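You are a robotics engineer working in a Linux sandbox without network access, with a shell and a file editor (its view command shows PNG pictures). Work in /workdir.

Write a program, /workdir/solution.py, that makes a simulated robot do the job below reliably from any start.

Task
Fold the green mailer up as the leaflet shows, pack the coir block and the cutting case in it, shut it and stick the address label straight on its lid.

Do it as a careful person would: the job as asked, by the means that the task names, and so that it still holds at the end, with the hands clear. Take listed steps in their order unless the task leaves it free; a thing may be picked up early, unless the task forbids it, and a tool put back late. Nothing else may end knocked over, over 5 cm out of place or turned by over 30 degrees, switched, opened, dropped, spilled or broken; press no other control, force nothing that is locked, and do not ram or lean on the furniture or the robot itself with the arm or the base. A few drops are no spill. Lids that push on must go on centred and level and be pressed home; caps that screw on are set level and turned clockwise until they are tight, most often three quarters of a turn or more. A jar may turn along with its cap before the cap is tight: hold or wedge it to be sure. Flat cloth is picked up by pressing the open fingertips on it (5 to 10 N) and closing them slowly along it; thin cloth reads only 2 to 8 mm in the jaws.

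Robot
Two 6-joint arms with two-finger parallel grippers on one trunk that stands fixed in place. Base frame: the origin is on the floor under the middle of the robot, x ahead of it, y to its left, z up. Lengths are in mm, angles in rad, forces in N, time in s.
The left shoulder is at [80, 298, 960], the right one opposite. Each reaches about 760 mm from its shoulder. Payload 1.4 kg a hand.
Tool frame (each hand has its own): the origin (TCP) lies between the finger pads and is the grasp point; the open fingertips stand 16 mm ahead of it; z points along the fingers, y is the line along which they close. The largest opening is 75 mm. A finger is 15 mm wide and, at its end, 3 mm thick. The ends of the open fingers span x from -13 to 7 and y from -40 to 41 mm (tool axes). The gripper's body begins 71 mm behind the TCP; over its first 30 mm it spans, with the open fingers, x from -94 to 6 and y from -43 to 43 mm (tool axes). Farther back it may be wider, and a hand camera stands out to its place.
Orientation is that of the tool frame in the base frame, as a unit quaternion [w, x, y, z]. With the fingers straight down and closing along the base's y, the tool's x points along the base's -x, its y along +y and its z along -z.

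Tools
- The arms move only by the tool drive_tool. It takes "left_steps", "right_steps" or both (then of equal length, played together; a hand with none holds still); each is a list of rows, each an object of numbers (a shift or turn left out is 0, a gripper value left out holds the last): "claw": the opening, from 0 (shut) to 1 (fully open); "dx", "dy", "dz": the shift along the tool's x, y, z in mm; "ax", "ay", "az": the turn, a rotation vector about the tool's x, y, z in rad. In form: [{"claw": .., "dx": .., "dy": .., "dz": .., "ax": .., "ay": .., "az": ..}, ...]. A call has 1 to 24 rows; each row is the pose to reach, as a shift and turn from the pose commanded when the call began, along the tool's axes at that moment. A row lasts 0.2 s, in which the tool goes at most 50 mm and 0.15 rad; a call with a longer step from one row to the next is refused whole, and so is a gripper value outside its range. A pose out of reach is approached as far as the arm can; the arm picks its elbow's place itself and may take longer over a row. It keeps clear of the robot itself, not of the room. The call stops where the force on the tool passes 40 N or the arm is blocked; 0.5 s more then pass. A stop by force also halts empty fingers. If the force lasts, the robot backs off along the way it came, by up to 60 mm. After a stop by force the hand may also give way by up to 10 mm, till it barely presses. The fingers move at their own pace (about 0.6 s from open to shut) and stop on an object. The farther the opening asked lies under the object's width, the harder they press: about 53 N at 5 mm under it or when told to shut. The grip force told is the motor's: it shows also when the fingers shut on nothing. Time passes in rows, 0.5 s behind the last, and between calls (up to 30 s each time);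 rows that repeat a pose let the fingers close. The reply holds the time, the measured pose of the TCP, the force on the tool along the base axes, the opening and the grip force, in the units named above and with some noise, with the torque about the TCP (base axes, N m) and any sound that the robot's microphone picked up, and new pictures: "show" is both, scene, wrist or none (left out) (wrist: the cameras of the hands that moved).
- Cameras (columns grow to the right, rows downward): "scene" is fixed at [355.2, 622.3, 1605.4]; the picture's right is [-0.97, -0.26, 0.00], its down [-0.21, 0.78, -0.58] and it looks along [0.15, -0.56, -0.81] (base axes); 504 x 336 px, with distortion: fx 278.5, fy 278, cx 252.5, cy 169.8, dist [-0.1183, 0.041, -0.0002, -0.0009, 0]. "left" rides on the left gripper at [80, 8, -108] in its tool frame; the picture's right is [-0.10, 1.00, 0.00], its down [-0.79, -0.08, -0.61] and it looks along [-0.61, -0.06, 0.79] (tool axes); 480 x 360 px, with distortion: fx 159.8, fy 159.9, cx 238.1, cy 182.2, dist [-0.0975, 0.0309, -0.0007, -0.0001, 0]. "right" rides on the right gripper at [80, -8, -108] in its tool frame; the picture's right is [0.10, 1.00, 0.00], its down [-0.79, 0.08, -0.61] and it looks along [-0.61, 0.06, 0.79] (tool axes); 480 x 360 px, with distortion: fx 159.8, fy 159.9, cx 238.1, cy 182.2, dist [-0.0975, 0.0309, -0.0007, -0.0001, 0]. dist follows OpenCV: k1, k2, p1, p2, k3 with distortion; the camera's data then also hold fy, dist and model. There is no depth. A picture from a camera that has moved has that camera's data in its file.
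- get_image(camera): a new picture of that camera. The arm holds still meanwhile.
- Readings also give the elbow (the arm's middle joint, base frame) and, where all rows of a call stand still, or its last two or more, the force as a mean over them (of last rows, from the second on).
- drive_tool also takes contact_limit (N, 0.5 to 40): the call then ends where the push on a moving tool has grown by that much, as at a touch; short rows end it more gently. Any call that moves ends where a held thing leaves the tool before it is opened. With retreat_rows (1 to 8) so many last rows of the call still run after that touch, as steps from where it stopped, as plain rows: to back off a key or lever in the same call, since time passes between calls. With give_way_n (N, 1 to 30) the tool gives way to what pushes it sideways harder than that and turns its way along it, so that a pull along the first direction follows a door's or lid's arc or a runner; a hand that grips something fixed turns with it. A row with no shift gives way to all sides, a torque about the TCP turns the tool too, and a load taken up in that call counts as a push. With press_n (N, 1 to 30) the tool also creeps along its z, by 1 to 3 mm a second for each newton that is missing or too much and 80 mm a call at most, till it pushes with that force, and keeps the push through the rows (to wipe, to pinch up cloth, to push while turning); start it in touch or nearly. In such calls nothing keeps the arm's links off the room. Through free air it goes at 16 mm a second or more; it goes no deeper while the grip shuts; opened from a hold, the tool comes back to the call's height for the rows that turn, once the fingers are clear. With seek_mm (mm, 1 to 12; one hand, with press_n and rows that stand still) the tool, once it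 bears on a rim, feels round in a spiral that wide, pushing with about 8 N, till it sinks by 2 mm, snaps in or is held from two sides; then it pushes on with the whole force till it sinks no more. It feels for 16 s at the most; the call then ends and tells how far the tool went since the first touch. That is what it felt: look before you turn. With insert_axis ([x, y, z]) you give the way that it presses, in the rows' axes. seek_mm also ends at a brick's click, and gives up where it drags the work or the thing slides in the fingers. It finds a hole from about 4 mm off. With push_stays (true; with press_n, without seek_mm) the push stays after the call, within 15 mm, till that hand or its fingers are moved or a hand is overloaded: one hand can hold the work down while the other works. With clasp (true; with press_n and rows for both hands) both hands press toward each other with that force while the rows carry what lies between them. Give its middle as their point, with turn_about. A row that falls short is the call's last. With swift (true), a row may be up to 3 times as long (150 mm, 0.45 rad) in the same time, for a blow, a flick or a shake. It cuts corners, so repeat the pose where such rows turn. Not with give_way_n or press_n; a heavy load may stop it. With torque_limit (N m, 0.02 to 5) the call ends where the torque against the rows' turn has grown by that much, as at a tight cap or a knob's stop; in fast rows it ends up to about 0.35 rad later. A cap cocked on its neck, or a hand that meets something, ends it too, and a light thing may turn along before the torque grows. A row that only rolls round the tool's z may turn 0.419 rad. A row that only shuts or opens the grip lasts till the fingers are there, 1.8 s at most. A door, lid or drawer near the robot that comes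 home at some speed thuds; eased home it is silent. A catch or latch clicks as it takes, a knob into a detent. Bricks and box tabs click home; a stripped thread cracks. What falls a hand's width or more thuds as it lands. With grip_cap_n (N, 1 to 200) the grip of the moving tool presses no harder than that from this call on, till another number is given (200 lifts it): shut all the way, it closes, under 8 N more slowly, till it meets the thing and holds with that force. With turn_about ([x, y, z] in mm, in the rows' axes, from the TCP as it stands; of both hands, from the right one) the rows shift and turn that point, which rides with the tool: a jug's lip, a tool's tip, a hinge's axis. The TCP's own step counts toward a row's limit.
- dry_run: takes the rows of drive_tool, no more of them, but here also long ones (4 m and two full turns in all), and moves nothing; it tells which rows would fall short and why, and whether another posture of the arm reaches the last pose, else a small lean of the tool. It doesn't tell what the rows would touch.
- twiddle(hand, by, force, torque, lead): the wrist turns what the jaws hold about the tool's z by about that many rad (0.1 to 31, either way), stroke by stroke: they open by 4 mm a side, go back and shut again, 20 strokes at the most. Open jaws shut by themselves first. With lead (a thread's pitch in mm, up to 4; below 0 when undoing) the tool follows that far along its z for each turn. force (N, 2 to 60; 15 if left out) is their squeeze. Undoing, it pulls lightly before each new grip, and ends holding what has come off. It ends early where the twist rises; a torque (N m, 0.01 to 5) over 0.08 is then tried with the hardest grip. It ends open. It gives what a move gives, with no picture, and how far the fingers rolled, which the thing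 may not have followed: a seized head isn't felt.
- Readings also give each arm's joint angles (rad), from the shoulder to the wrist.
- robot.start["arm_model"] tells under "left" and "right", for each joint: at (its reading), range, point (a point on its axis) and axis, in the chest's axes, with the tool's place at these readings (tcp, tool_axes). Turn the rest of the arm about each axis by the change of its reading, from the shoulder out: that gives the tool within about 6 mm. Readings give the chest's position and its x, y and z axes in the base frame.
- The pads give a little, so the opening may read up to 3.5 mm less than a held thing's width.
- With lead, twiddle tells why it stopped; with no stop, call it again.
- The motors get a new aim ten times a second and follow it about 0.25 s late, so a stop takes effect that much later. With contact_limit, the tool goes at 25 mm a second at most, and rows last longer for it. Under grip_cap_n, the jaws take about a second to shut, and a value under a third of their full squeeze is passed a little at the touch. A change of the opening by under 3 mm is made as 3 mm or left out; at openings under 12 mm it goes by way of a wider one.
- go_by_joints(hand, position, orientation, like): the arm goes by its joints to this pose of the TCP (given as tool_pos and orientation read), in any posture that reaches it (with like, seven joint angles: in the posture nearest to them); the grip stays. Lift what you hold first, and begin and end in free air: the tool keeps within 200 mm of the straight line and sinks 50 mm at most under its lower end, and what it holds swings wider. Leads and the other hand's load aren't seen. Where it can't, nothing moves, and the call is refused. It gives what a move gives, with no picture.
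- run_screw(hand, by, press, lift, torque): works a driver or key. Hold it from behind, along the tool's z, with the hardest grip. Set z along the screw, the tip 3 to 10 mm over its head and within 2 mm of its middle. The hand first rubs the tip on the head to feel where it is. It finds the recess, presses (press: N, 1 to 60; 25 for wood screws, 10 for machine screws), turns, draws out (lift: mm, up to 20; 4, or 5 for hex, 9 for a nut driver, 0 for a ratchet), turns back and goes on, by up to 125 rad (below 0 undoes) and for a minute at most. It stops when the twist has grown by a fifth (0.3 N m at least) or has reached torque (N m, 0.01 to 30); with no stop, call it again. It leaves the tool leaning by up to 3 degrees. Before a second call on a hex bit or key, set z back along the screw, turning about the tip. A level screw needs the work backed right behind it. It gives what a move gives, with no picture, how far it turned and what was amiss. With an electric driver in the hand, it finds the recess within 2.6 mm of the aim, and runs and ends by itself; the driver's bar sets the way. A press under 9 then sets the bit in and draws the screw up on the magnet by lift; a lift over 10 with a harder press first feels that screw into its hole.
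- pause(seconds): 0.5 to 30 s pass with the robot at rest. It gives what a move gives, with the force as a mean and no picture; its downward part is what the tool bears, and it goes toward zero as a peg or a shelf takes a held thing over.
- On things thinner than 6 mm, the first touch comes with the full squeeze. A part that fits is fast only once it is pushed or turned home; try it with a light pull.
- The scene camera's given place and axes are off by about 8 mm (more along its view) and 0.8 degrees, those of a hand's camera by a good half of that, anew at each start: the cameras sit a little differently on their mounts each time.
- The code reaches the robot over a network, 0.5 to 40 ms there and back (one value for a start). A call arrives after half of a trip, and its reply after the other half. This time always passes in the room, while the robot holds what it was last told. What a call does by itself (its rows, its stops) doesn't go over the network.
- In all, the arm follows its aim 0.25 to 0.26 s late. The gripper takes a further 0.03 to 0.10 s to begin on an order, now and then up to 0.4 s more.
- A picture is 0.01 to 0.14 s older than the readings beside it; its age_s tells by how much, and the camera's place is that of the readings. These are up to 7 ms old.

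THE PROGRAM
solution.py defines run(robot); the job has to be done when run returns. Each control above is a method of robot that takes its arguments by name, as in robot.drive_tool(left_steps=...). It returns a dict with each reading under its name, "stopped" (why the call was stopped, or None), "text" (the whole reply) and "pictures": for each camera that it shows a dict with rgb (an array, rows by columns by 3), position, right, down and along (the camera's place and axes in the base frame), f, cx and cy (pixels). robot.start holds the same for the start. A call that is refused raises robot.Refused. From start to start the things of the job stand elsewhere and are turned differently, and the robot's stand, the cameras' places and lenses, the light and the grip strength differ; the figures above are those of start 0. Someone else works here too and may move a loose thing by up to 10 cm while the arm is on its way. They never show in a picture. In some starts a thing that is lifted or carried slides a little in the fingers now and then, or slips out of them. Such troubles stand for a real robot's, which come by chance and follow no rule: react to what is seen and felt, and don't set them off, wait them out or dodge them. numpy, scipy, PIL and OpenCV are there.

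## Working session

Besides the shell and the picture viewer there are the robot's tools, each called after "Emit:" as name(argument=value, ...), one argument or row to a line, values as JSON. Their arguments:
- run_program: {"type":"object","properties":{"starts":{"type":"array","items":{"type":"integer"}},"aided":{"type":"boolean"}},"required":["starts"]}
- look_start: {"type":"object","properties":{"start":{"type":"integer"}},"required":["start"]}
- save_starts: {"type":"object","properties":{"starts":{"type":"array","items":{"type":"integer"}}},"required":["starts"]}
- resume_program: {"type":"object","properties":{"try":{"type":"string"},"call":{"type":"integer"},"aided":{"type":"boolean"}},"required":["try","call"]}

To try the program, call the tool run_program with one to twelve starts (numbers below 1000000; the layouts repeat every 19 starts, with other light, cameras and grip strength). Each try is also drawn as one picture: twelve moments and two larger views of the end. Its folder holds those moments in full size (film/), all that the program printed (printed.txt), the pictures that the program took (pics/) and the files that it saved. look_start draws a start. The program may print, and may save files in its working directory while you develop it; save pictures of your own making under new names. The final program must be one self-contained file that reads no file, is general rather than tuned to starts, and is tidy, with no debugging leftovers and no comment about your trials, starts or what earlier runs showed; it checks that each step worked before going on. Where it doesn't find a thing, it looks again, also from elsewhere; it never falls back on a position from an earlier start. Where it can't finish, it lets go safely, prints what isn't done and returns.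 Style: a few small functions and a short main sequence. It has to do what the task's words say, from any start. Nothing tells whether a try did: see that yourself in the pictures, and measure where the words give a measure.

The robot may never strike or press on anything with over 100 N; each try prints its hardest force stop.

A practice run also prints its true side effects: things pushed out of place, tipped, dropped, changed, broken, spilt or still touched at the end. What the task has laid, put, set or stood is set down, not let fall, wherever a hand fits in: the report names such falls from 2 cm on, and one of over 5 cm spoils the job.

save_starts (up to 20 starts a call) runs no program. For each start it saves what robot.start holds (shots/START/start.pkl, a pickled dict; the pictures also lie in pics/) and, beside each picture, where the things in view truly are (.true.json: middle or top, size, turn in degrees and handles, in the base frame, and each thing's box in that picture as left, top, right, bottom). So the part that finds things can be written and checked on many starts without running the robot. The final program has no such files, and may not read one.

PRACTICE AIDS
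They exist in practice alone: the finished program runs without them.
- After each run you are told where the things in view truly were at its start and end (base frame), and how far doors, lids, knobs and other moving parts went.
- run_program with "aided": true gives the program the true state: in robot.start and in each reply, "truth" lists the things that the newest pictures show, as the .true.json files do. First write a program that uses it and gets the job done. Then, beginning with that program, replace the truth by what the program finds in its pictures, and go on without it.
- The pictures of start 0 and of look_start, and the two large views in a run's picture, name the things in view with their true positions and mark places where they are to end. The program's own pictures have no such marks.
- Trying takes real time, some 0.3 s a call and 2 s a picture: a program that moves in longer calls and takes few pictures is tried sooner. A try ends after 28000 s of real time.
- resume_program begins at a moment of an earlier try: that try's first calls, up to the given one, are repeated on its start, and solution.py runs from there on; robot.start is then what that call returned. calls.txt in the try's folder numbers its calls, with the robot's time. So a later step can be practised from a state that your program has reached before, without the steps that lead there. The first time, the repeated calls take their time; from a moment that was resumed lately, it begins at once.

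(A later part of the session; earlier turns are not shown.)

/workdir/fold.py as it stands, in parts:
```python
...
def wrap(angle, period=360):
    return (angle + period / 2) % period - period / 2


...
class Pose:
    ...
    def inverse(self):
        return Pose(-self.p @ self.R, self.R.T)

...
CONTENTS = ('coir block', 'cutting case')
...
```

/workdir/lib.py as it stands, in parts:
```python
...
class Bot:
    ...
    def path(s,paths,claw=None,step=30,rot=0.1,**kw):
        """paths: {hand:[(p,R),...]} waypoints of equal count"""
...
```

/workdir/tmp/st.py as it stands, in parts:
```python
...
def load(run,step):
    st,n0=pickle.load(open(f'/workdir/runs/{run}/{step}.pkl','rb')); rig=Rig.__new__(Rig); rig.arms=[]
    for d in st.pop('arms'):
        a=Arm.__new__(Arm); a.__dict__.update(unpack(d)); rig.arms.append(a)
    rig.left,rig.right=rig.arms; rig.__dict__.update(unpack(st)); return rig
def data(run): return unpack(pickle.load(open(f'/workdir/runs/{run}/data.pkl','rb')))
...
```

```bash
cd /workdir; cat src/2_arms.py src/4_rig.py; ls runs/107_start47 | grep -E 'c(3[0-9][0-9]|4[0-9][0-9])' | tr '\n' ' '
```

```text
# ---------------------------------------------------------------- arms

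LINKS = (264.0, 252.3, 74.0)
WRIST = vec(-44, 0, -182.6)                                  # from the fingertips, in the hand's axes
LOWEST = np.radians([-150, -88, 3, -74, -88, -118])
HIGHEST = np.radians([150, 118, 161, 102, 88, 118])
STIFFNESS = vec(80, 80, 80, 10, 10, 10) * 1000               # N mm / rad
FRICTION = vec(4.4, 13, 9, 8, 7.5, 7.5) / 1000               # rad by which a motor trails its command
PLAY = vec(2.7, 1, 0.5, 0.3, 1.2, 1.2) / 1000                # rad by which a joint trails its motor
HAND = np.array([(0, 1, -8, 9), (-12, 1, -30, 22), (-28, 1, -58, 38),          # x, side, z, radius
                 (0, -1, -8, 9), (-12, -1, -30, 22), (-28, -1, -58, 38),
                 (-70, 0, -88, 50), (-25, 0, -88, 52), (-44, 0, -136, 34),
                 (25, 0, -136, 22), (83, 0, -132, 30)], float)
RADII = np.r_[HAND[:, 3], 44, 40, 50, 42, 42, 42]


def spin(axis, angle):
    R = np.zeros(np.shape(angle) + (3, 3))
    i, j = (axis + 1) % 3, (axis + 2) % 3
    R[..., axis, axis] = 1
    R[..., i, i] = R[..., j, j] = np.cos(angle)
    R[..., j, i] = np.sin(angle)
    R[..., i, j] = -np.sin(angle)
    return R


def shoulder(side):
    return vec(60, 300 * side, 960)


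def forward(side, q):
    """Place and axes of the fingertips, and a point on and the direction of each joint's axis."""
    R = base = spin(2, q[..., 0])
    points = [shoulder(side) + 0 * R[..., 0], shoulder(side) + 20 * R[..., 0]]
    for k, length in enumerate(LINKS, 1):
        R = R @ spin(1, q[..., k])
        points.append(points[-1] + length * R[..., 2])
    hand = R @ spin(0, q[..., 4]) @ spin(2, q[..., 5])
    axes = [base[..., 2]] + [base[..., 1]] * 3 + [R[..., 0], hand[..., 2]]
    return points[-1] - hand @ WRIST, hand, np.stack(points + points[-1:], -2), np.stack(axes, -2)


def backward(side, p, R):
    """Joint angles for a pose of the fingertips; beyond reach the elbow's angle is negative."""
    upper, fore, neck = LINKS
    wrist = p + R @ WRIST - shoulder(side)
    q0 = np.arctan2(wrist[..., 1], wrist[..., 0])
    R = spin(2, -q0) @ R
    pitch = np.arctan2(R[..., 0, 2], R[..., 2, 2]) % (2 * np.pi)
    q4 = -np.arcsin(R[..., 1, 2].clip(-1, 1))
    out = np.hypot(wrist[..., 0], wrist[..., 1]) - 20 - neck * np.sin(pitch)
    up = wrist[..., 2] - neck * np.cos(pitch)
    bend = (out ** 2 + up ** 2 - upper ** 2 - fore ** 2) / (2 * upper * fore)
    q2 = np.arccos(bend.clip(-1, 1)) - np.maximum(bend - 1, 0)
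    q1 = np.arctan2(out, up) - np.arctan2(fore * np.sin(q2), upper + fore * np.cos(q2))
    R = spin(0, -q4) @ spin(1, -pitch) @ R
    return np.stack([q0, q1, q2, pitch - q1 - q2, q4, np.arctan2(R[..., 1, 0], R[..., 0, 0])], -1)


def slack(q):
    """Degrees left to the nearest end of a joint's range; those to a straight elbow count for less."""
    return np.degrees(np.minimum((q - LOWEST) * vec(1, 1, 0.33, 1, 1, 1), HIGHEST - q)).min(-1)


def trunk_room(side, q):
    """How far the arm is from the plate that carries the shoulders."""
    p, R, points, _ = forward(side, q)
    parts = np.stack([p + R @ vec(84, 0, -132), p + R @ vec(-36, 0, -73), p + R @ vec(-20, 0, -20),
                      points[..., 4, :], points[..., 3, :]], -2)
    away = np.hypot((parts[..., 0] - 159).clip(0), (abs(parts[..., 2] - 824.5) - 23.5).clip(0))
    return (away - vec(24, 76, 52, 40, 55)).min(-1)


class Arm:
    """One arm: its calibration, what it was told last, and the mailer's pose as it sees it."""

    def __init__(self, name, start):
        self.name, self.side = name, 1 if name == 'left' else -1
        self.read(start)
        self.offset, self.shift = np.zeros(6), NIL
        self.mount = self.given_mount = self.pose(self.q).inverse @ camera_pose(start['pictures'][name])
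        self.wanted = self.sent = self.q
        self.drift = self.trim = np.zeros(6)
        self.push = self.twist = self.lever = NIL
        self.gap, self.adrift, self.frame = 75.0, False, ROOM
        self.holds, self.grasped = None, 0                   # what it holds, and how thick that was

    def read(self, reply):
        R = Rotation.from_quat(np.roll(reply[self.name + '_orientation'], -1)).as_matrix()
        self.q = backward(self.side, reply[self.name + '_tool_pos'] + 16 * R[:, 2], R)
        self.width = reply[self.name + '_width']

    def pose(self, q):
        p, R = forward(self.side, q + self.offset)[:2]
        return Pose(p + self.shift, R)

    @property
    def at(self):
        """The joint angles that the last reading stands for."""
        return self.q - PLAY * self.drift

    @property
    def lag(self):
        """How far the fingertips are from where they are meant to be, in the mailer's axes."""
        return (self.pose(self.at).p - self.pose(self.wanted).p) @ self.frame.R

    def joints(self, p, R):
        return backward(self.side, p - self.shift, R) - self.offset

    def reaches(self, q, margin=4):
        return (slack(q) > margin) & (trunk_room(self.side, q) > 4 * margin)

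    def solve(self, p, R):
        """Joint angles for the fingertips' pose; at the end of a joint's range the hand tips a little instead."""
        def miss(q):
            pose = self.pose(q)
            return np.r_[pose.p - p, turn_of(pose.R @ R.T) * 0.2]

        q, bounds = self.joints(p, R), (LOWEST + 0.035, HIGHEST - 0.035)
        if slack(q) < 2:
            q = least_squares(miss, q.clip(LOWEST + 0.04, HIGHEST - 0.04), bounds=bounds, max_nfev=20).x
        if norm(miss(q)) > 3 or trunk_room(self.side, q) < 0:
            raise Trouble(f'the {self.name} arm cannot reach {p.round()}')
        return q

    def here(self, frame=None):
        """The pose that the fingertips are meant to have, as a waypoint."""
        pose = (frame or self.frame).inverse @ self.pose(self.wanted)
        return Way(pose.p, pose.R)

    def spheres(self, q, gap=None):
        """Centres of the spheres (RADII) that wrap hand and forearm."""
        p, R, points, axes = forward(self.side, q + self.offset)
        hand = HAND[:, :3] * vec(1, (self.gap if gap is None else gap) / 2, 1)
        wrist, neck, elbow = points[..., 4, :], points[..., 3, :], points[..., 2, :]
        arm = [wrist, wrist - 65 * axes[..., 4, :]] + [neck + (elbow - neck) * t for t in (0, .3, .6, .9)]
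        return np.concatenate([p[..., None, :] + hand @ np.swapaxes(R, -1, -2), np.stack(arm, -2)], -2) + self.shift

    def command(self, q, push, twist, gap):
        """What to tell the soft joints so that they reach q against friction and press as asked."""
        self.drift = np.clip(self.drift + (q - self.wanted) / 0.002, -1, 1)
        self.wanted, self.push, self.twist, self.gap = q, push, twist, gap
        p, R, points, axes = forward(self.side, q)
        torque = np.cross(axes, p + R @ self.lever - points) @ push + axes @ twist
        q = q + (FRICTION + PLAY) * self.drift + self.trim + torque / STIFFNESS
        return np.clip(q, LOWEST + .01, HIGHEST - .01), gap

    def tcp(self, q):
        p, R = forward(self.side, q)[:2]
        return Pose(p - 16 * R[:, 2], R)

    def steps(self, rows):
        origin, steps = self.tcp(self.sent).inverse, []
        for self.sent, gap in rows:
            step = origin @ self.tcp(self.sent)
            values = np.r_[step.p, np.radians(turn_of(step.R)), gap / 75].tolist()
            steps.append(dict(zip(('dx', 'dy', 'dz', 'ax', 'ay', 'az', 'claw'), values)))
        return steps


def subdivided(rows):
    """The arms' rows, split so that no step is longer than the robot takes."""
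    fine = {arm: [] for arm in rows}
    for row in zip(*rows.values()):
        last = {arm: fine[arm][-1][0] if fine[arm] else arm.sent for arm in rows}
        moves = [arm.tcp(last[arm]).inverse @ arm.tcp(q) for arm, (q, _) in zip(rows, row)]
        parts = 1 + int(max(max(norm(move.p) / 46, norm(turn_of(move.R)) / 8) for move in moves))
        for arm, (q, gap) in zip(rows, row):
            fine[arm] += [(between, gap) for between in np.linspace(last[arm], q, parts + 1)[1:]]
    return fine


# ---------------------------------------------------------------- moving

class Rig:
    """The robot, and what is known of the things on the table."""

    def __init__(self, robot):
        self.robot = robot
        self.arms = self.left, self.right = Arm('left', robot.start), Arm('right', robot.start)
        self.angles = dict.fromkeys(PANELS, 0)               # of the mailer's hinges
        self.doubts = {**dict.fromkeys(PANELS, 1), 'floor': 0.01}
        self.things = {}                                     # poses of block, case and label
        self.feeder = np.mgrid[200:700:25, -600:-90:25, TABLE + 80:TABLE + 81].reshape(3, -1).T
        self.edge = self.end = None                          # x of the table's front edge, y of its left end
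        self.heard, self.tries, self.label_hold = '', 0, None
        self.random = np.random.default_rng(0)

    def other(self, arm):
        return self.right if arm is self.left else self.left

    def call(self, control, **arguments):
        try:
            reply = getattr(self.robot, control)(**arguments)
        except self.robot.Refused as refusal:
            raise Trouble(str(refusal))
        if 'left_tool_pos' in reply:
            for arm in self.arms:
                arm.read(reply)
        self.heard += reply['text']
        return reply

    def pause(self, seconds):
        self.call('pause', seconds=seconds)

    def play(self, plans, **options):
        """Run rows of (joint angles, push, twist, gap) for one arm or both."""
        rows, balks = {arm: [arm.command(*row) for row in plan] for arm, plan in plans.items()}, 0
        while all(rows.values()):
            rows, held = subdivided(rows), {arm: (arm.sent, arm.gap) for arm in self.arms}
            steps = {arm.name + '_steps': arm.steps(plan[:24]) for arm, plan in rows.items()}
            reply, done = self.call('drive_tool', **steps, **options), 24
            if reply['stopped'] or 'out of reach' in reply['text']:
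                for arm in self.arms:                        # the robot now aims at where the hands are
                    arm.sent, arm.adrift = arm.q, True
                reason = reply['stopped'] or 'a pose was out of reach'
                lost = any(arm.holds and arm.width < 0.9 < arm.grasped and arm.name in reason for arm in self.arms)
                balks += 'blocked' in reason
                harmless = 'held thing left' in reason or 'blocked' in reason and balks < 2
                if lost or not harmless or self.left.holds in CONTENTS:
                    for arm in self.arms:
                        arm.wanted, arm.push, arm.twist = arm.q, NIL, NIL
                    raise Trouble(reason)
                count = len(next(iter(rows.values())))
                rows = {arm: rows.get(arm, [held[arm]] * count) for arm in self.arms}
                done = min(int(reason.split()[3]), count - 1)
            rows = {arm: plan[done:] for arm, plan in rows.items()}

    def move(self, paths, frame=None, step=25, **options):
        """Lead the fingertips straight from waypoint to waypoint, given in the mailer's frame or another."""
        plans = {arm: [] for arm in paths}
        now = {arm: replace(arm.here(ROOM), gap=arm.gap, push=arm.push, twist=arm.twist) for arm in paths}
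        for i in range(max(map(len, paths.values()))):
            then = {arm: in_room(path[min(i, len(path) - 1)], frame or arm.frame, now[arm]) for arm, path in paths.items()}
            count = max(rows_between(now[arm], then[arm], step) for arm in paths)
            for arm in paths:
                for t in np.arange(1, count + 1) / count:
                    way = blend(now[arm], then[arm], t)
                    plans[arm].append((arm.solve(ROOM(way.p), way.R), way.push, way.twist, way.gap))
            now = then
        self.play(plans, **options)

    def go(self, arm, *ways, **options):
        self.move({arm: ways}, **options)

    def travel(self, arm, way, frame=None):
        """Go through free air to a waypoint, round whatever is in the way."""
        way = in_room(way, frame or arm.frame, replace(arm.here(ROOM), gap=arm.gap))
        self.travel_to_joints(arm, arm.solve(ROOM(way.p), way.R), way.gap)

    def travel_to_joints(self, arm, goal, gap):
        if arm.adrift:
            tcp = arm.tcp(arm.sent)
            quaternion = np.roll(Rotation.from_matrix(tcp.R).as_quat(), 1)
            self.call('go_by_joints', hand=arm.name, position=tcp.p.tolist(), orientation=quaternion.tolist())
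        arm.adrift, arm.trim = False, np.zeros(6)
        corners, plan = find_route(arm, goal, max(gap, arm.gap), self.obstacles(arm), self.random), []
        for a, b in zip(corners, corners[1:]):
            plan += [(q, NIL, NIL, gap) for q in np.linspace(a, b, 2 + int(sweep(b - a) / 36))[1:]]
        self.play({arm: plan})
        if norm(arm.lag) > 30:
            raise Trouble(f'the {arm.name} hand is caught on something')

    def settle(self, arm):
        """Take up what friction and sag have left of the last move."""
        arm.trim = arm.trim + (arm.wanted - arm.at).clip(-0.03, 0.03)
        self.play({arm: [(arm.wanted, arm.push, arm.twist, arm.gap)]})

    def fixtures(self):
        return np.vstack([self.feeder] + [top_points(name, self.things[name]) for name in CONTENTS if name in self.things])

    def obstacles(self, arm):
        other = self.other(arm)
        shell = unit(np.mgrid[-1:2:.9, -1:2:.9, -1:2:.9].reshape(3, -1).T)
        hand = other.spheres(other.q)[:, None] + RADII[:, None, None] * shell
        return np.vstack([hand.reshape(-1, 3), self.fixtures(), card_points(arm.frame, self.angles)])

    def view(self, arm):
        picture = self.call('get_image', camera=arm.name)['pictures'][arm.name]
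        return View(picture, arm.pose(arm.at) @ arm.mount, self.things.get('label'))

    def put_mailer(self, pose):
        for arm in self.arms:
            arm.frame = pose

    def bend(self, angles, doubt=6):
        """Note how some hinges are expected to stand."""
        self.angles = {**self.angles, **angles}
        self.doubts = {**self.doubts, **dict.fromkeys(angles, doubt)}

    def look(self, arm, *options):
        """See through a hand's camera where the mailer is and how its hinges stand; options are other likely angles."""
        view, guess, doubts = self.view(arm), levelled(arm.frame), self.doubts
        options = [{**self.angles, **option} for option in ({}, *options)]
        seen = max((fit_mailer(view, guess, angles, doubts) for angles in options), key=Sighting.worth)
        for enough, span, yaw_span in ((0.7, 112, 35), (0.5, 200, 180)):
            if seen.match < enough:
                found = levelled(search_mailer(view, guess, seen.angles, doubts, span, yaw_span).pose)
                seen = max(seen, *(fit_mailer(view, found, angles, doubts) for angles in options), key=Sighting.worth)
        if seen.match < 0.5 or seen.count < 30:
            raise Trouble('the mailer was not seen')
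        self.angles = {**self.angles, **{name: angle for name, angle in seen.angles.items() if doubts[name] > 2}}
        arm.frame = seen.pose
        if not self.other(arm).holds:
            self.other(arm).frame = levelled(seen.pose)
        return view

    def carry(self, arm, goal, lift=0):
        """Slide or lift the mailer to a pose with the hand that holds it."""
        start, grip = levelled(arm.frame), arm.here(levelled(arm.frame))
        shares = np.linspace(0, 1, 2 + int(abs(wrap(goal.yaw - start.yaw)) / 8))
        frames = [levelled(part_way(start, goal, share), lift) for share in shares] + [goal]
        try:
            self.go(arm, *[in_room(grip, frame, Way()) for frame in frames], frame=ROOM, step=12)
        finally:
            end = levelled(arm.pose(arm.wanted) @ Pose(grip.p, grip.R).inverse)
            self.other(arm).frame, arm.frame = end, end @ start.inverse @ arm.frame


def in_room(way, frame, before):
    """The waypoint in the room's frame, with what it leaves out taken from the one before."""
    frame = ROOM.inverse @ frame
    return Way(before.p if way.p is None else frame(way.p), before.R if way.R is None else frame.R @ way.R,
               before.gap if way.gap is None else way.gap, frame.R @ (way.push + NIL), frame.R @ (way.twist + NIL))


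def rows_between(a, b, step):
    needs = (norm(b.p - a.p) / step, norm(turn_of(a.R.T @ b.R)) / 5, norm(b.push - a.push) / 3, abs(b.gap - a.gap) / 20)
    return max(1, int(np.ceil(max(needs) - 0.02)))


def blend(a, b, t):
    p, gap, push, twist = (x + (y - x) * t for x, y in ((a.p, b.p), (a.gap, b.gap), (a.push, b.push), (a.twist, b.twist)))
    return Way(p, a.R @ turn(turn_of(a.R.T @ b.R), t), gap, push, twist)


def sweep(change):
    """About how far the hand goes for a change of the joint angles."""
    return norm(change * vec(520, 560, 450, 300, 300, 300), axis=-1)


def clearance(spheres, tree, floor=TABLE, radii=RADII):
    x, y, z = np.moveaxis(spheres, -1, 0)
    beyond = 700 + 0.3 * (z - TABLE) - x                     # the leaflet stands behind the work
    return np.minimum.reduce([tree.query(spheres, distance_upper_bound=100)[0], z - floor, beyond, 660 - y]) - radii


def find_route(arm, goal, gap, obstacles, random):
    """Corners, in joint space, of a short way that keeps clear of everything."""
    tree, start = cKDTree(obstacles), arm.wanted
    ends = arm.spheres(np.array([start, goal]), gap)[:, None]
    tight, trunk = clearance(ends, tree), trunk_room(arm.side, np.array([start, goal])).min()

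    def free(a, b):
        q = np.linspace(a, b, 2 + int(sweep(b - a) / 15))
        spheres = arm.spheres(q, gap)
        need = np.minimum(margin, (tight - 3 + margin / 200 * norm(spheres - ends, axis=-1)).min(0))
        return (clearance(spheres, tree) > need).all() and trunk_room(arm.side, q).min() > min(20, trunk - 2)

    def near(q, other):
        pose, ways = arm.pose(q), [q]
        for size in np.linspace(0.15, 1, 40):
            p = pose.p + size * (random.normal(0, 60, 3) + random.uniform(0, 160) * Z - random.uniform(0, 120) * pose.R[:, 2])
            ways.append(arm.joints(p, pose.R) + (other - q) * random.uniform(0, 0.5) * size)
        return [way for way in ways if way is q or slack(way) > 2 and free(q, way)]

    for margin in (30, 20, 10, 4):
        if free(start, goal):
            return [start, goal]
        lasts = near(goal, start)
        routes = [[start, a, b, goal] for a in near(start, goal) for b in lasts]
        for route in sorted(routes, key=lambda route: sweep(np.diff(route, axis=0)).sum())[:400]:
            if free(*route[1:3]):
                return route
    raise Trouble(f'no free way for the {arm.name} arm')


def comfort(rig, arm, way, places, turns, card=None):
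    """For the mailer at each of some poses, how well the arm can take a waypoint: about the degrees it has to spare."""
    q = arm.joints(places + turns @ np.asarray(way.p, float), turns @ way.R)
    spheres = arm.spheres(q, 40)
    room = clearance(spheres, cKDTree(rig.fixtures()), -np.inf)[:, RADII > 25].min(1)
    if card:
        wrist = (spheres[:, len(HAND):] - places[:, None]) @ turns
        room = np.minimum(room, (card.query(wrist)[0] - RADII[len(HAND):]).min(1))
    return np.minimum.reduce([slack(q), trunk_room(arm.side, q) / 3 - 2, room / 2 + 4])


def best_spot(rig, near, work, spread=(60, 90, 20)):
    """The pose near a given one at which the mailer is on the table and the arms best reach their waypoints."""
    dx, dy, dyaw = spread
    grid = np.mgrid[-dx:dx + 1:12, -dy:dy + 1:15, -dyaw:dyaw + 1:4].reshape(3, -1).T
    places, turns = near.p + grid * vec(1, 1, 0), spin(2, np.radians(near.yaw + grid[:, 2]))
    card = card_points(Pose(NIL, np.eye(3)), rig.angles)[::2]
    scores = [comfort(rig, arm, way, places, turns, cKDTree(card)) for arm, ways in work.items() for way in ways]
    card = places[:, None] + card @ turns.transpose(0, 2, 1)
    scores.append(clearance(card, cKDTree(rig.fixtures()), -np.inf, 0).min(1) / 2)
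    scores.append(places[:, 0] - rig.edge - 60)
    best = (np.minimum(np.min(scores, 0), 12) - norm(grid * vec(1, 1, 4), axis=1) / 50).argmax()
    return Pose(places[best], turns[best])


def ease(rig, arm, way, *frames):
    return comfort(rig, arm, way, np.array([frame.p for frame in frames]), np.array([frame.R for frame in frames])).min()


c311_left.jpg c313_left.jpg c315_left.jpg c330_left.jpg c332_left.jpg c338_right.jpg c346_left.jpg c357_right.jpg c366_right.jpg c369_right.jpg c373_right.jpg c379_right.jpg c389_right.jpg c398_right.jpg c408_left.jpg c409_left.jpg c416_right.jpg c426_left.jpg c427_left.jpg c434_right.jpg c444_left.jpg c445_left.jpg c452_right.jpg c454_right.jpg c457_right.jpg c458_right.jpg c459_right.jpg c460_right.jpg c465_left.jpg c475_right.jpg c480_left.jpg c482_left.jpg c484_left.jpg c486_left.jpg 
```

```bash
cd /workdir; cat lg; grep -n 'coir\[' runs/107_start47/log.txt | awk -F'|' '{print $1 "|" $2}' | sed -n '1,400p' | awk '$0 ~ /^[0-9]+:3[0-9][0-9] /' | cut -c1-200 | head -70
```

```text
#!/bin/bash
# ./lg RUN from-pattern to-pattern [n]
sed -n "/$2/,/$3/p" /workdir/runs/$1/log.txt | sed -E 's/ (front|back|Lfear|Lbear|Rfear|Rbear|Louter|Router|Ltop|Rtop|Linner|Rinner):(8[0-9]|9[0-9])(\/[0-9?]+)?//g; s/; the commanded pose.*//' | cut -c1-175 | head -${4:-60}
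```

```bash
cd /workdir; ./sheet.py 107_start47 left,right 3 1.0 330 380; ls tmp/c.png
```

```text
/workdir/runs/107_start47 9
tmp/c.png
```

View /workdir/tmp/c.png

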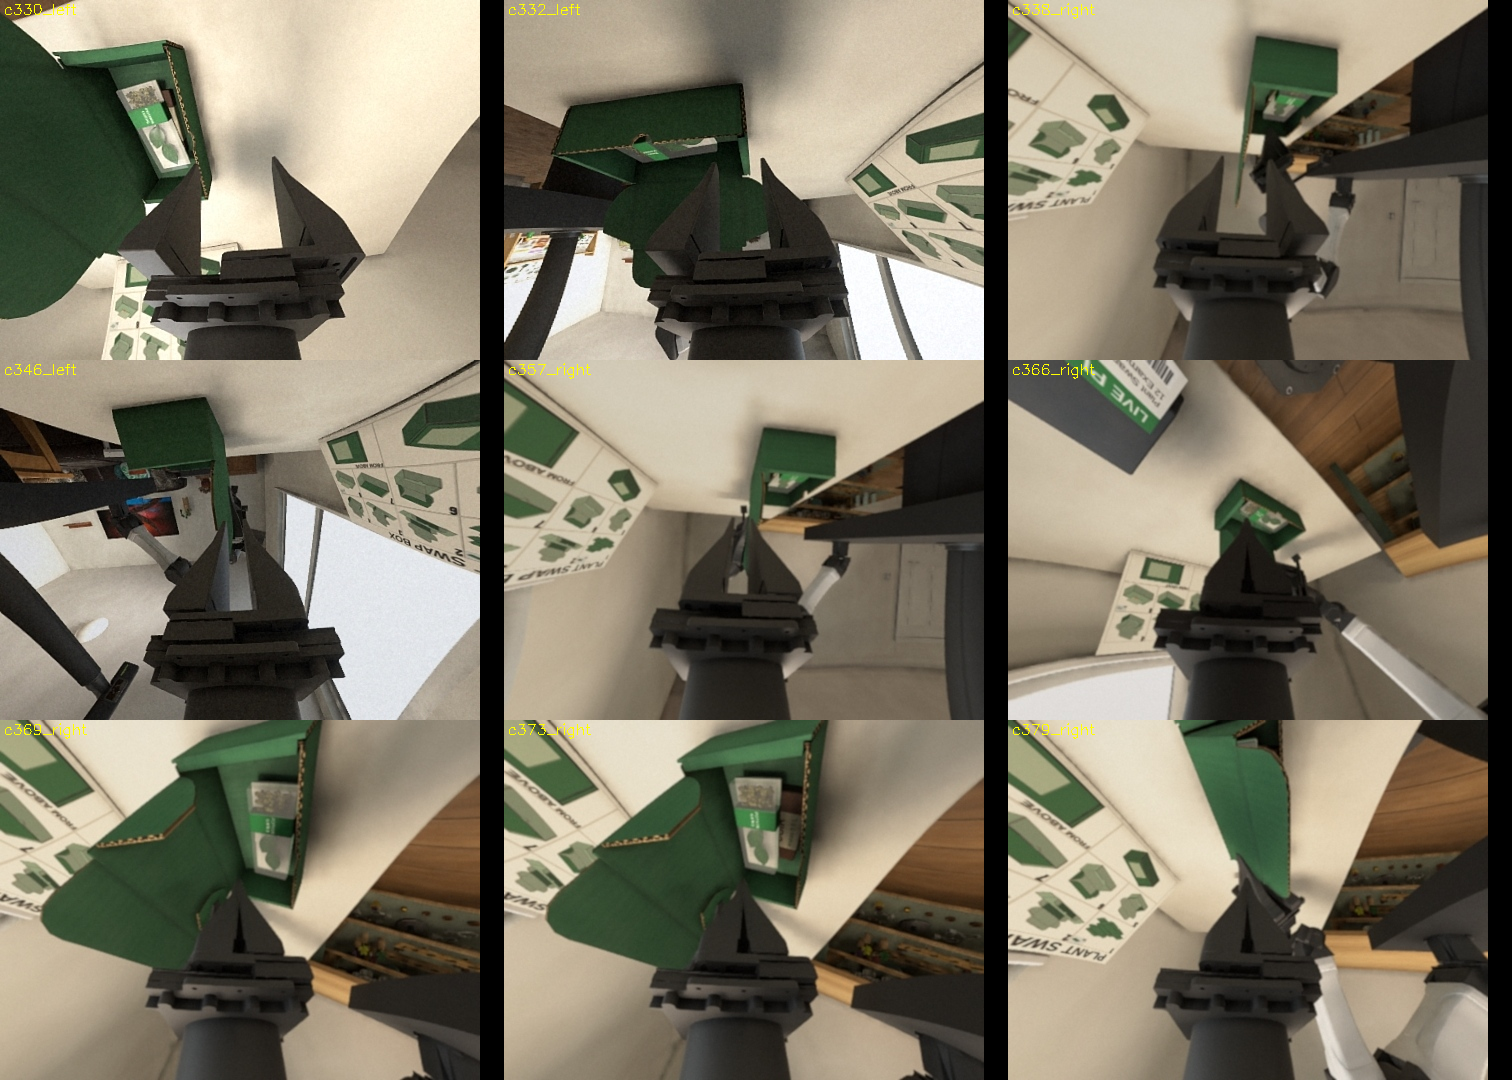

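```bash
cd /workdir; cat devlib.py | head -220
```

```text
# ======== development harness (not part of the final program)
import pickle, sys, time, traceback
np.set_printoptions(precision=1, suppress=True, linewidth=220)
PEND = ['']; RES = ['']; LOG = None; NCALL = [0]; TRUTH = {}; DATA = dict(moves=[], shots=[]); T0 = time.time()
def say(*a): print(*a, file=LOG, flush=True)
def where():
    f = sys._getframe(2); names = []
    while f:
        if f.f_code.co_name not in ('play', 'move', 'go', 'travel_to_joints', '<listcomp>', '_play', 'call', '_call', 'view', 'attempt', '<lambda>'): names.append(f'{f.f_code.co_name}')
        if len(names) == 2: break
        f = f.f_back
    return '<'.join(names)
SHORT = lambda k: k.replace('green mailer ', '').replace('right ', 'R').replace('left ', 'L').replace(' wall', '').replace('wall ', '').replace('front ear', 'fear').replace('back ear', 'bear').replace('tuck ', '').replace('lid wing', 'wing')
def truth_pose(T):
    loc = {'Louter': (0, 95.7, 1, 0), 'Router': (0, -95.7, -1, 0), 'front': (-51.5, 0, 1, -90), 'back': (51.5, 0, -1, -90)}
    ks = [k for k in loc if k in T]
    if not ks: return None
    yaw = np.degrees(np.angle(sum(np.exp(1j * np.radians(bearing(np.array(T[k]['axis']) * loc[k][2]) + loc[k][3])) for k in ks)))
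    c = [np.array(T[k]['pivot']) - turn(Z, yaw) @ vec(*loc[k][:2], 0) for k in ks] + ([np.array(T['green mailer']['centre'])] if 'green mailer' in T else [])
    return flat(*np.mean(c, 0)[:2], yaw)
def truth_text():
    p = truth_pose(TRUTH)
    inside = ''.join(f' {k[:4]}{p.inverse(TRUTH[k]["centre"]).round().astype(int)}' for k in CONTENTS if p and k in TRUTH and norm(p.p - TRUTH[k]['centre']) < 90)
    return inside + ' ' + ' '.join(f'{k}:{t["now"]:.0f}' for k, t in TRUTH.items() if abs(t.get('now', 0)) > 2.5 and not (abs(t['now'] - 89) < 4 and k[1:] in ('outer', 'inner', 'top', 'fear', 'bear'))) + (f' @{p.p[:2].round().astype(int)} {p.yaw:.1f}' if p else '') + (f' tilt {TRUTH["green mailer"]["tilt"]}' if TRUTH.get('green mailer', {}).get('tilt') else '')
_call0, _play0 = Rig.call, Rig.play
def _call(rig, control, **kw):
    if control == 'drive_tool' and any(k in where() for k in CFG.get('show', ())) and not where().startswith('travel'): kw['show'] = 'wrist'
    NCALL[0] += 1; r = _call0(rig, control, **kw)
    if r.get('pictures'): TRUTH.clear(); TRUTH.update({SHORT(t['name']): t for t in r.get('truth', [])})
    extra = [l[:170] for l in r['text'].split('\n') if not l.startswith(('left_', 'right_', 'chest', 'time_s', 'pictures', 'truth')) and 'joints allow' not in l and 'stops so far' not in l and l.strip() not in ('', 'taken')]
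    if extra: say(NCALL[0], '!!', *extra, *([f"{k} {r[k]}" for k in ('left_tool_pos', 'left_contact_force', 'left_joint angles', 'right_tool_pos', 'right_contact_force', 'right_joint angles')] if r.get('stopped') else []))
    PEND[0] = ('| ' + truth_text()) if 'show' in kw and TRUTH else ''
    for cam, pic in (r.get('pictures') or {}).items(): cv2.imwrite(f'c{NCALL[0]:03d}_{cam}.jpg', pic['rgb'][..., ::-1], [1, 97])
    if control == 'get_image' and kw['camera'] != 'scene':
        a = rig.left if kw['camera'] == 'left' else rig.right; DATA['shots'].append((NCALL[0], a.name, a.q, a.drift, truth_pose(TRUTH), dict(TRUTH), a.pose(a.at) @ a.mount, a.frame, dict(rig.angles), where(), {k: v for k, v in r['pictures'][a.name].items() if k in ('f', 'fy', 'cx', 'cy', 'dist')}))
    return r
def _play(rig, plans, **kw):
    _play0(rig, plans, **kw)
    for a in plans:
        DATA['moves'].append((NCALL[0], a.name, a.wanted, a.sent, a.q, a.drift, norm(a.push), where()))
        g, m = a.frame.inverse @ a.pose(a.wanted), a.frame.inverse @ a.pose(a.q)
        if not CFG.get('quiet') or not any(k in where() for k in CFG['quiet']):
            say(NCALL[0], where().split('<')[0], a.name[0], g.p.round().astype(int), 'd', (m.p - g.p).round().astype(int), *(['w', a.width] if abs(a.width - a.gap) > 1.2 else []), PEND[0] if a is list(plans)[-1] else '')
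Rig.call, Rig.play = _call, _play
def run(robot):
    global LOG
    if CFG.get('resume'): robot.start['pictures'] = {k: dict(position=NIL, right=X, down=Y, along=Z) for k in ('left', 'right')}
    LOG = open('log.txt', 'w'); rig = Rig(robot); names = [s.__name__ for s in STEPS]; first = 0
    if CFG.get('resume'):
        f = CFG['resume']
        if not isinstance(f, str): f = min(f, key=lambda f: sum(norm(d['q'] - a.q) for a, d in zip(rig.arms, pickle.load(open(f'/workdir/runs/{f}.pkl', 'rb'))[0]['arms'])))
        RES[0] = f; rig.end = 660; say('resume', f); state, NCALL[0] = pickle.load(open(f'/workdir/runs/{f}.pkl', 'rb')); first = CFG.get('first') or f.split('/')[1].split('-')[0]; first = names.index(first.get(f, f.split('/')[1]) if isinstance(first, dict) else first)
        for a, d in zip(rig.arms, state.pop('arms')): a.__dict__.update(unpack(d))
        a0, d0 = rig.angles, rig.doubts; rig.__dict__.update(unpack(state)); rig.angles, rig.doubts = {**a0, **rig.angles}, {**d0, **rig.doubts}
    try:
        for step in list(STEPS)[first:]:
            state = pack_({k: v for k, v in rig.__dict__.items() if k not in ('robot', 'arms', 'left', 'right', 'heard')}); state['arms'] = [pack_(a.__dict__) for a in rig.arms]
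            pickle.dump((state, NCALL[0]), open(step.__name__ + '.pkl', 'wb')); say('=====', step.__name__, 'call', NCALL[0], f'{time.time() - T0:.0f}s')
            if step.__name__ == CFG.get('stop'): break
            if not attempt(rig, step): say('GAVE UP'); print('GAVE UP', step.__name__); break
    except Exception as e:
        say('FAILED', repr(e)[:300], *[f'{f.name}:{f.lineno}' for f in traceback.extract_tb(e.__traceback__)[1:]]); print('FAILED', step.__name__, repr(e)[:200])
    say('end', NCALL[0], f'{time.time() - T0:.0f}s')
    pickle.dump(pack_(DATA), open('data.pkl', 'wb'))
def pack_(x):
    if isinstance(x, LabelHold): return ('Hold', x.__dict__)
    if isinstance(x, Pose): return ('Pose', x.p, x.R)
    if isinstance(x, dict): return {k: pack_(v) for k, v in x.items()}
    if type(x) in (list, tuple): return type(x)(pack_(v) for v in x)
    return x
def unpack(x):
    if type(x) is tuple and len(x) == 2 and isinstance(x[0], str) and x[0] == 'Hold': return LabelHold(**x[1])
    if type(x) is tuple and len(x) == 3 and isinstance(x[0], str) and x[0] == 'Pose': return Pose(x[1], x[2])
    if isinstance(x, dict): return {k: unpack(v) for k, v in x.items()}
    if type(x) in (list, tuple): return type(x)(unpack(v) for v in x)
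    return x
_solve0 = solve_calibration
def solve_calibration(rig, shots):
    DATA['cal'] = ([[(q, v.pose) for q, v in t] for t in shots], [a.mount for a in rig.arms]); r = _solve0(rig, shots)
    say('cal', [len(s) for s in shots], round(r, 2), rig.left.frame.p, round(rig.left.frame.yaw, 1), truth_text(), *[(a.offset * 1000).round().astype(int) for a in rig.arms], *[a.shift for a in rig.arms]); return r

_look0 = Rig.look
def _look(rig, arm, *a, **k):
    FITS.clear(); view = _look0(rig, arm, *a, **k); SEEN[0] = max(FITS, key=Sighting.worth); len(a) and say('   options', *[f'{x.match:.2f}/{x.count}' for x in FITS[:len(a) + 1]]); f = arm.frame; t = truth_pose(TRUTH)
    say(NCALL[0], 'LOOK', where().split('<')[0], arm.name[0], f'{SEEN[0].match:.2f}/{SEEN[0].count}', (f.p - vec(0, 0, TABLE)).round().astype(int), f'{f.yaw:.1f}', 'tilt', turn_of(levelled(f).R.T @ f.R)[:2], *([] if t is None else ['err', (f.p - t.p)[:2], round(wrap(f.yaw - t.yaw), 1)]),
        *[f'{SHORT(k)}:{v:.0f}/{TRUTH.get(SHORT(k), {}).get("now", np.nan):.0f}'.replace('nan', '?') for k, v in rig.angles.items() if abs(v) > 3 or abs(TRUTH.get(SHORT(k), {}).get('now', 0)) > 3])
    return view
Rig.look = _look
_offset0 = label_offset
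def label_offset(view, expected):
    r = _offset0(view, expected); t = TRUTH.get('address label'); seen = expected @ r
    if t: say('   label seen', seen.p.round(), round(seen.yaw, 1), 'true', t['centre'], t['yaw'], t.get('tilt'), 'box', truth_text())
    return r
SEEN = [None]; FITS = []; _fit0, _search0, _thing0, _spot0 = fit_mailer, search_mailer, search_thing, best_spot
def fit_mailer(*a, **k): SEEN[0] = _fit0(*a, **k); FITS.append(SEEN[0]); return SEEN[0]
def search_mailer(*a, **k):
    old = SEEN[0]; r = _search0(*a, **k); SEEN[0] = r
    if 'look' in where(): say('   searched', round(old.match, 2), old.count, '->', round(r.match, 2), r.count)
    return r
def search_thing(view, name, *a, **k):
    p, s = _thing0(view, name, *a, **k); t = TRUTH.get(name.replace('label', 'address label').replace('packed ', ''))
    say(NCALL[0], 'THING', name, p.p[:2].round(), round(p.yaw), round(s, 2), *(['err', p.p[:2] - t['centre'][:2], round(wrap(p.yaw - t['yaw'], 90), 1)] if t else [])); return p, s
def best_spot(rig, near, *a, **k):
    r = _spot0(rig, near, *a, **k); say('   spot', where(), r.p[:2].round(), round(r.yaw), 'edge', round(rig.edge)); return r
_plan0 = plan_label
def plan_label(*a): r = _plan0(*a); say('  ', r); return r
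_withdraw0 = withdraw
def withdraw(rig):
    e = sys.exc_info()[1]; say('TROUBLE', str(e)[:120], *[f'{f.name}:{f.lineno}' for f in traceback.extract_tb(e.__traceback__)[1:] if f.name[0] != '_']); _withdraw0(rig)
_mt0 = measure_table
def measure_table(rig, views): _mt0(rig, views); say('table', round(rig.edge), round(rig.end))
exec(CFG.get('hack', ''))
```

```bash
cd /workdir; cat > tmp/cont.py <<'EOF'
import sys, glob, pickle, numpy as np
sys.path.insert(0,'/workdir')
from fold import *
np.set_printoptions(precision=0, suppress=True, linewidth=220)
for run in sorted(sum((glob.glob(f'runs/{p}') for p in sys.argv[1:]), [])):
    try: D = pickle.load(open(run+'/data.pkl','rb'))
    except Exception: continue
    out=[]; last=None
    for s in D['shots']:
        n, arm, q, dr, tp, T = s[:6]
        if tp is None: continue
        p = Pose(tp[1], tp[2])
        cur=[]
        for k in CONTENTS:
            if k in T and norm(p.p-T[k]['centre'])<90:
                c=p.inverse(T[k]['centre']); cur.append((k[:2], *np.round(c).astype(int).tolist(), round(wrap(T[k]['yaw']-p.yaw,90))))
        if len(cur)==2 and (last is None or max(abs(a-b) for x,y in zip(cur,last) for a,b in zip(x[1:],y[1:]))>3):
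            out.append(f"{n}:{s[9].split('<')[0]}" + ' '.join('%s(%d,%d,%d,%d)'%c for c in cur)); last=cur
    print(run[5:], *out)
EOF
python3 tmp/cont.py '107_*' '10[0-6]_*' '09[0-9]_*' 2>&1 | grep -v '^[0-9]*_start[0-9]*$' | cut -c1-260
```

```text
090_start5 272:lookco(-1,-10,11,4) cu(2,13,28,3) 284:lookco(-4,-9,11,4) cu(3,-9,28,1)
091_start0 308:lookco(1,-8,11,0) cu(2,-10,28,-2) 316:lookco(0,-7,12,-1) cu(-4,-7,29,-7)
091_start1 338:lookco(1,-11,11,0) cu(1,-11,28,0) 346:lookco(-10,-5,12,-8) cu(-16,5,29,-11) 385:lookco(-14,-5,11,-7) cu(-16,4,28,-9) 394:lookco(-10,-4,11,-6) cu(-16,5,28,-8)
091_start10 296:lookco(0,-7,11,1) cu(1,-9,28,0) 304:lookco(-7,-3,12,-3) cu(-15,4,28,-11) 352:lookco(4,0,11,-1) cu(-26,7,27,-1)
091_start11 287:lookco(1,-8,11,0) cu(0,-9,28,0) 295:lookco(-4,-7,12,-2) cu(-10,-4,29,-7) 377:find_thingco(-4,-21,11,-3) cu(-8,-22,28,-5) 410:lookco(-15,-42,29,0) cu(-38,-26,31,1)
091_start12 330:lookco(0,-7,11,-1) cu(1,-9,28,0)
091_start13 292:lookco(1,-7,11,1) cu(1,-10,28,-1) 300:lookco(-6,-4,12,-3) cu(-15,1,29,-11) 348:lookco(1,-3,11,0) cu(-30,4,28,0)
091_start14 309:lookco(1,-13,11,0) cu(2,-9,28,0) 317:lookco(-5,-10,12,-3) cu(-9,-2,29,-8) 389:lookco(-9,-11,11,-6) cu(-15,-1,28,-9)
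091_start16 291:lookco(-2,-13,11,0) cu(1,-13,28,1) 299:lookco(-8,-10,12,-4) cu(-13,-5,29,-10)
091_start18 293:lookco(1,-7,11,1) cu(1,-9,28,0) 301:lookco(-3,-5,12,-2) cu(-10,-3,29,-8)
091_start9 277:lookco(0,-9,11,0) cu(0,-10,28,0) 285:lookco(-3,-9,12,-2) cu(-6,-8,29,-5) 353:lookco(-8,-7,11,-4) cu(-9,-3,28,-7)
092_start13 294:lookco(1,-7,11,1) cu(0,-10,28,-1) 301:lookco(-9,-1,12,-5) cu(-16,5,29,-11) 392:lookco(-14,-2,11,-5) cu(-15,5,28,-10)
093_start10 298:lookco(0,-7,11,1) cu(1,-9,28,0) 305:lookco(-13,2,12,-6) cu(-17,12,28,-9) 313:lookco(-13,2,11,-6) cu(-18,7,28,-8) 368:lookco(-14,4,24,-7) cu(-11,8,40,-7) 376:lookco(-17,6,11,-7) cu(-16,10,28,-8)
094_start13 308:repco(-5,-5,12,-3) cu(-11,-2,29,-8) 336:repco(-9,-1,12,-6) cu(-15,7,29,-9) 348:repco(-12,4,12,-7) cu(-13,17,28,-1)
095_start13 300:lookco(0,-7,12,1) cu(1,-10,29,0)
098_start20 308:lookco(0,-11,11,1) cu(1,-9,28,0)
098_start22 297:lookco(1,-12,11,1) cu(2,-11,28,-1)
098_start23 368:lookco(0,-9,11,0) cu(0,-10,28,-1)
098_start25 287:lookco(0,-9,11,1) cu(1,-9,28,1) 321:lookco(0,-18,11,0) cu(0,21,28,0) 371:lookco(-7,-19,11,1) cu(-6,14,28,2)
098_start28 282:lookco(0,-9,11,0) cu(1,-8,28,-1) 372:lookco(0,-9,12,0) cu(22,-7,28,-1) 396:lookco(-1,-7,11,-2) cu(18,-6,28,-3) 409:lookco(-3,-11,11,-2) cu(13,-9,28,-3)
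098_start30 295:lookco(0,-9,11,0) cu(1,-9,28,0)
098_start33 373:lookco(0,-11,11,0) cu(-1,-12,28,-1) 399:lookco(-1,-3,11,0) cu(-1,-26,28,-1) 421:lookco(-2,-2,13,0) cu(-3,-26,34,0) 462:lookco(-2,1,11,1) cu(-3,-26,28,1)
098_start34 286:lookco(0,-8,11,1) cu(1,-10,28,0)
098_start36 298:lookco(1,-7,11,1) cu(1,-6,28,1)
099_start25 295:lookco(0,-9,12,1) cu(1,-9,29,1)
100_start33 410:lookco(-1,-3,11,0) cu(-1,-26,28,0) 414:lookco(-1,-3,11,0) cu(23,0,28,-1) 418:lookco(-1,-3,11,1) cu(10,-5,28,-1) 434:lookco(-3,-3,14,0) cu(6,-3,31,-1)
101_start33 410:centre_caseco(-1,-3,11,0) cu(-1,-26,28,0) 414:centre_caseco(-1,-3,11,0) cu(10,-4,28,-1)
102_start20 305:lookco(0,-11,11,0) cu(2,-8,28,8)
102_start21 279:lookco(-1,-5,11,0) cu(0,-7,28,7)
102_start24 290:lookco(0,-7,11,0) cu(0,-6,28,6)
102_start25 295:lookco(0,-9,11,0) cu(1,-8,28,7)
102_start26 292:lookco(1,-12,11,1) cu(0,-9,28,6) 375:lookco(11,-14,24,0) cu(33,-11,35,0) 385:lookco(10,-14,11,1) cu(25,-10,28,1)
102_start27 310:lookco(0,-9,11,0) cu(-1,-7,28,7)
102_start28 282:lookco(1,-9,11,0) cu(-1,-5,28,7) 374:lookco(16,-15,11,-2) cu(22,-11,28,0)
102_start29 331:lookco(1,-8,11,1) cu(1,-10,28,7)
102_start31 337:lookco(0,-7,11,0) cu(-2,-9,28,6)
102_start33 343:lookco(1,-11,11,0) cu(1,-9,28,5)
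103_start25 361:find_thingco(-1,-9,11,0) cu(0,-8,28,7)
104_start21 305:lookco(0,-11,11,0) cu(-2,-8,28,10) 360:lookco(-5,-10,13,-1) cu(-4,-7,29,9)
104_start25 288:lookco(0,-9,11,-1) cu(1,-8,28,5)
104_start28 282:lookco(0,-11,11,0) cu(1,-4,28,6)
104_start32 295:lookco(-1,-5,11,1) cu(1,-12,28,6) 332:lookco(-6,-5,12,-4) cu(-6,-11,29,-1) 355:lookco(-14,2,21,-5) cu(11,-4,35,19) 378:lookco(-17,4,27,-5) cu(6,-1,40,14) 389:lookco(-20,5,11,-5) cu(25,2,21,0) 439:lookco(-24,6,13,-1) cu(24,3,22,0) 491:lookco(-25
104_start35 295:lookco(1,-11,11,1) cu(2,-5,28,8) 372:lookco(-6,-10,11,0) cu(-3,-6,28,6)
104_start37 299:lookco(1,-10,11,0) cu(1,-7,28,5)
104_start40 280:lookco(0,-7,11,0) cu(0,-6,28,7) 342:lookco(-9,-8,16,-2) cu(-14,-7,32,5) 349:lookco(-8,-8,11,-2) cu(-13,-7,28,5)
104_start41 296:lookco(3,-12,11,1) cu(1,-7,28,7) 341:lookco(-7,-13,12,0) cu(-8,-6,29,5)
104_start43 369:lookco(-1,-8,11,-1) cu(2,-6,28,7)
104_start45 289:lookco(0,-8,11,1) cu(0,-7,28,5)
105_start32 307:lookco(0,-10,11,0) cu(1,-6,28,6)
105_start38 289:lookco(-1,-9,11,1) cu(0,-8,28,7) 334:lookco(-6,-8,12,0) cu(-5,-7,29,6)
105_start40 280:lookco(1,-9,11,0) cu(1,-5,28,6)
105_start42 314:lookco(-1,-6,11,1) cu(1,-10,28,8)
105_start48 302:lookco(1,-7,11,1) cu(1,-3,28,7)
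105_start49 294:lookco(1,-9,11,0) cu(0,-9,28,6)
105_start53 288:lookco(1,-10,11,0) cu(0,-7,28,6)
105_start62 291:lookco(0,-8,11,0) cu(0,-10,28,6)
107_start39 299:lookco(0,-8,11,1) cu(2,-9,28,7)
107_start44 313:lookco(0,-8,11,0) cu(0,-7,28,7)
107_start46 276:lookco(0,-3,11,1) cu(0,-11,28,7)
107_start47 330:lookco(-1,-11,11,0) cu(1,-6,28,6) 338:lookco(-16,-7,11,-9) cu(-16,1,28,-5) 373:centre_caseco(-17,-6,11,-9) cu(7,-5,28,-5) 398:lookco(-18,-6,11,-9) cu(3,-4,28,-5)
107_start50 310:lookco(-2,-8,11,0) cu(-2,-7,28,6)
107_start51 307:lookco(0,-12,11,0) cu(0,-4,28,6)
107_start52 329:lookco(1,-10,11,0) cu(1,-8,28,7)
107_start54 317:lookco(0,-7,11,0) cu(1,-8,28,6)
107_start55 293:lookco(1,-9,11,1) cu(0,-6,28,7) 338:lookco(-3,-9,11,-1) cu(-4,-6,28,5)
107_start56 290:lookco(1,-6,11,0) cu(0,-9,28,7)
107_start57 291:lookco(0,-9,11,0) cu(2,-9,28,7)
107_start59 312:lookco(1,-7,11,0) cu(1,-5,28,5)
```

```bash
cd /workdir; for r in runs/107_* runs/105_* runs/104_*; do echo "$r $(sed -n '/===== turn_for_shutting/,/===== fold_wings/p' $r/log.txt | grep -E 'carry|spot' | tr '\n' ' ' | sed 's/spot turn_for_shutting<run//; s/edge [0-9]*//') slips:$(grep -c 'held thing left' $r/log.txt)"; done; sed -n '/def take_wall/,/^def [a-z_]*(.*):$/p' src/8_sides.py | head -40; grep -n 'def on_wall' -A6 src/*.py
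```

```text
runs/107_start39     [433.  -5.] 2  305 carry l [81 14 31] d [-1 -3 -1] w 8.6   slips:0
runs/107_start44     [433. -35.] 10  319 carry l [111  15  32] d [2 2 5] w 8.8   slips:3
runs/107_start46     [445.  10.] 2  282 carry l [64 20 31] d [ 2 -1  2] w 8.6   slips:1
runs/107_start47     [445.  -5.] 2  336 carry l [75 17 31] d [ 1  0 11] w 8.6   slips:4
runs/107_start50     [421. -50.] 6  316 carry l [106   3  30] d [-1 -5  2] w 8.6   slips:0
runs/107_start51     [445. -20.] -2  313 carry l [93 28 31] d [-1 -2 -1] w 8.6   slips:0
runs/107_start52     [445.  10.] 2  335 carry l [63 24 31] d [-2 -4  0] w 8.6   slips:2
runs/107_start54     [445. -20.] -2  323 carry l [89 41 31] d [-1 -3  0] w 8.6   slips:2
runs/107_start55     [445.  -5.] 2  299 carry l [76 32 32] d [-1 -3  0] w 8.8   slips:0
runs/107_start56     [445.  -5.] 2  296 carry l [69 33 31] d [ 0 -2 -2] w 8.6   slips:0
runs/107_start57     [445.  10.] 2  297 carry l [60 27 32] d [ 2 -2  0] w 8.7   slips:1
runs/107_start59     [445. -20.] -2  318 carry l [87 35 31] d [ 1 -2  1] w 8.7   slips:0
runs/105_start32     [445. -20.] -2  313 carry l [87 41 31] d [ 0 -3  0] w 8.8   slips:1
runs/105_start38     [445.  10.] 2  295 carry l [63 27 30] d [ 0 -3 -3] w 8.6   slips:0
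runs/105_start40     [445.  -5.] 2  286 carry l [74 26 32] d [ 1 -3 -1] w 8.6   slips:0
runs/105_start42     [445.  10.] 2  320 carry l [63 21 30] d [ 0 -4 -1] w 8.7   slips:1
runs/105_start46  slips:0
runs/105_start48     [445.  -5.] 2  308 carry l [74 33 31] d [-1 -3  0] w 8.7   slips:0
runs/105_start49     [409. -50.] 6  300 carry l [124   3  31] d [-2 -5  0] w 8.8   slips:1
runs/105_start50  slips:0
runs/105_start53     [445.  -5.] 2  294 carry l [69 52 32] d [-1 -4 -1] w 8.8   slips:0
runs/105_start55  slips:0
runs/105_start60  slips:0
runs/105_start62     [445.  10.] 2  297 carry l [66 19 31] d [-1 -3 -3] w 8.6   slips:1
runs/104_start21     [445.  -5.] 2  311 carry l [76 27 32] d [ 0 -1  0] w 8.6   slips:2
runs/104_start25     [433. -35.] 10  294 carry l [113  17  31] d [ 0 -3  1] w 8.7   slips:0
runs/104_start28     [469.  10.] 2  288 carry l [57 47 31] d [-1 -2 -2] w 8.7   slips:0
runs/104_start32     [445. -20.] -2  301 carry l [87 39 32] d [ 0 -3 -3] w 8.8   slips:0
runs/104_start35     [445. -20.] -2  301 carry l [85 39 32] d [-1 -4 -1] w 8.8   slips:0
runs/104_start37     [445.  -5.] 2  305 carry l [63 27 31] d [-1 -2  0] w 8.7   slips:0
runs/104_start40     [445.  -5.] 2  286 carry l [74 26 32] d [ 2 -1  0] w 8.6   slips:0
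runs/104_start41     [385. -65.] 6  302 carry l [151 -14  32] d [-1 -2 -1] w 8.7   slips:0
runs/104_start43     [445.  10.] 2  375 carry l [40 25 30] d [ 2 -3  0] w 8.9   slips:0
runs/104_start45     [457.  -5.] 2  295 carry l [80 -9 32] d [ 0 -3  1] w 8.8   slips:0
def take_wall(rig, arm):
    if arm.holds != 'wall':
        rig.travel(arm, behind(on_wall(arm), 70, gap=36))
        rig.look(arm)
        rig.go(arm, behind(on_wall(arm), 55), on_wall(arm), step=15)
        pinch(rig, arm, 'wall', 8.6)


def fold_ears(rig, arm):
src/8_sides.py:157:def on_wall(arm, **more):
src/8_sides.py-158-    return astride(arm, 30, -5, 36, **more)
src/8_sides.py-159-
src/8_sides.py-160-
src/8_sides.py-161-def side_work(arm):
src/8_sides.py-162-    return ([on_ear(arm, end, 85, angle) for end in (-1, 1) for angle in (0, 90, 150)]
src/8_sides.py-163-            + [beside(arm, 250, 12), under_side(arm, 45), under_side(arm, 88), fork(arm, 150), fork(arm, 195), astride(arm, 11)])
```

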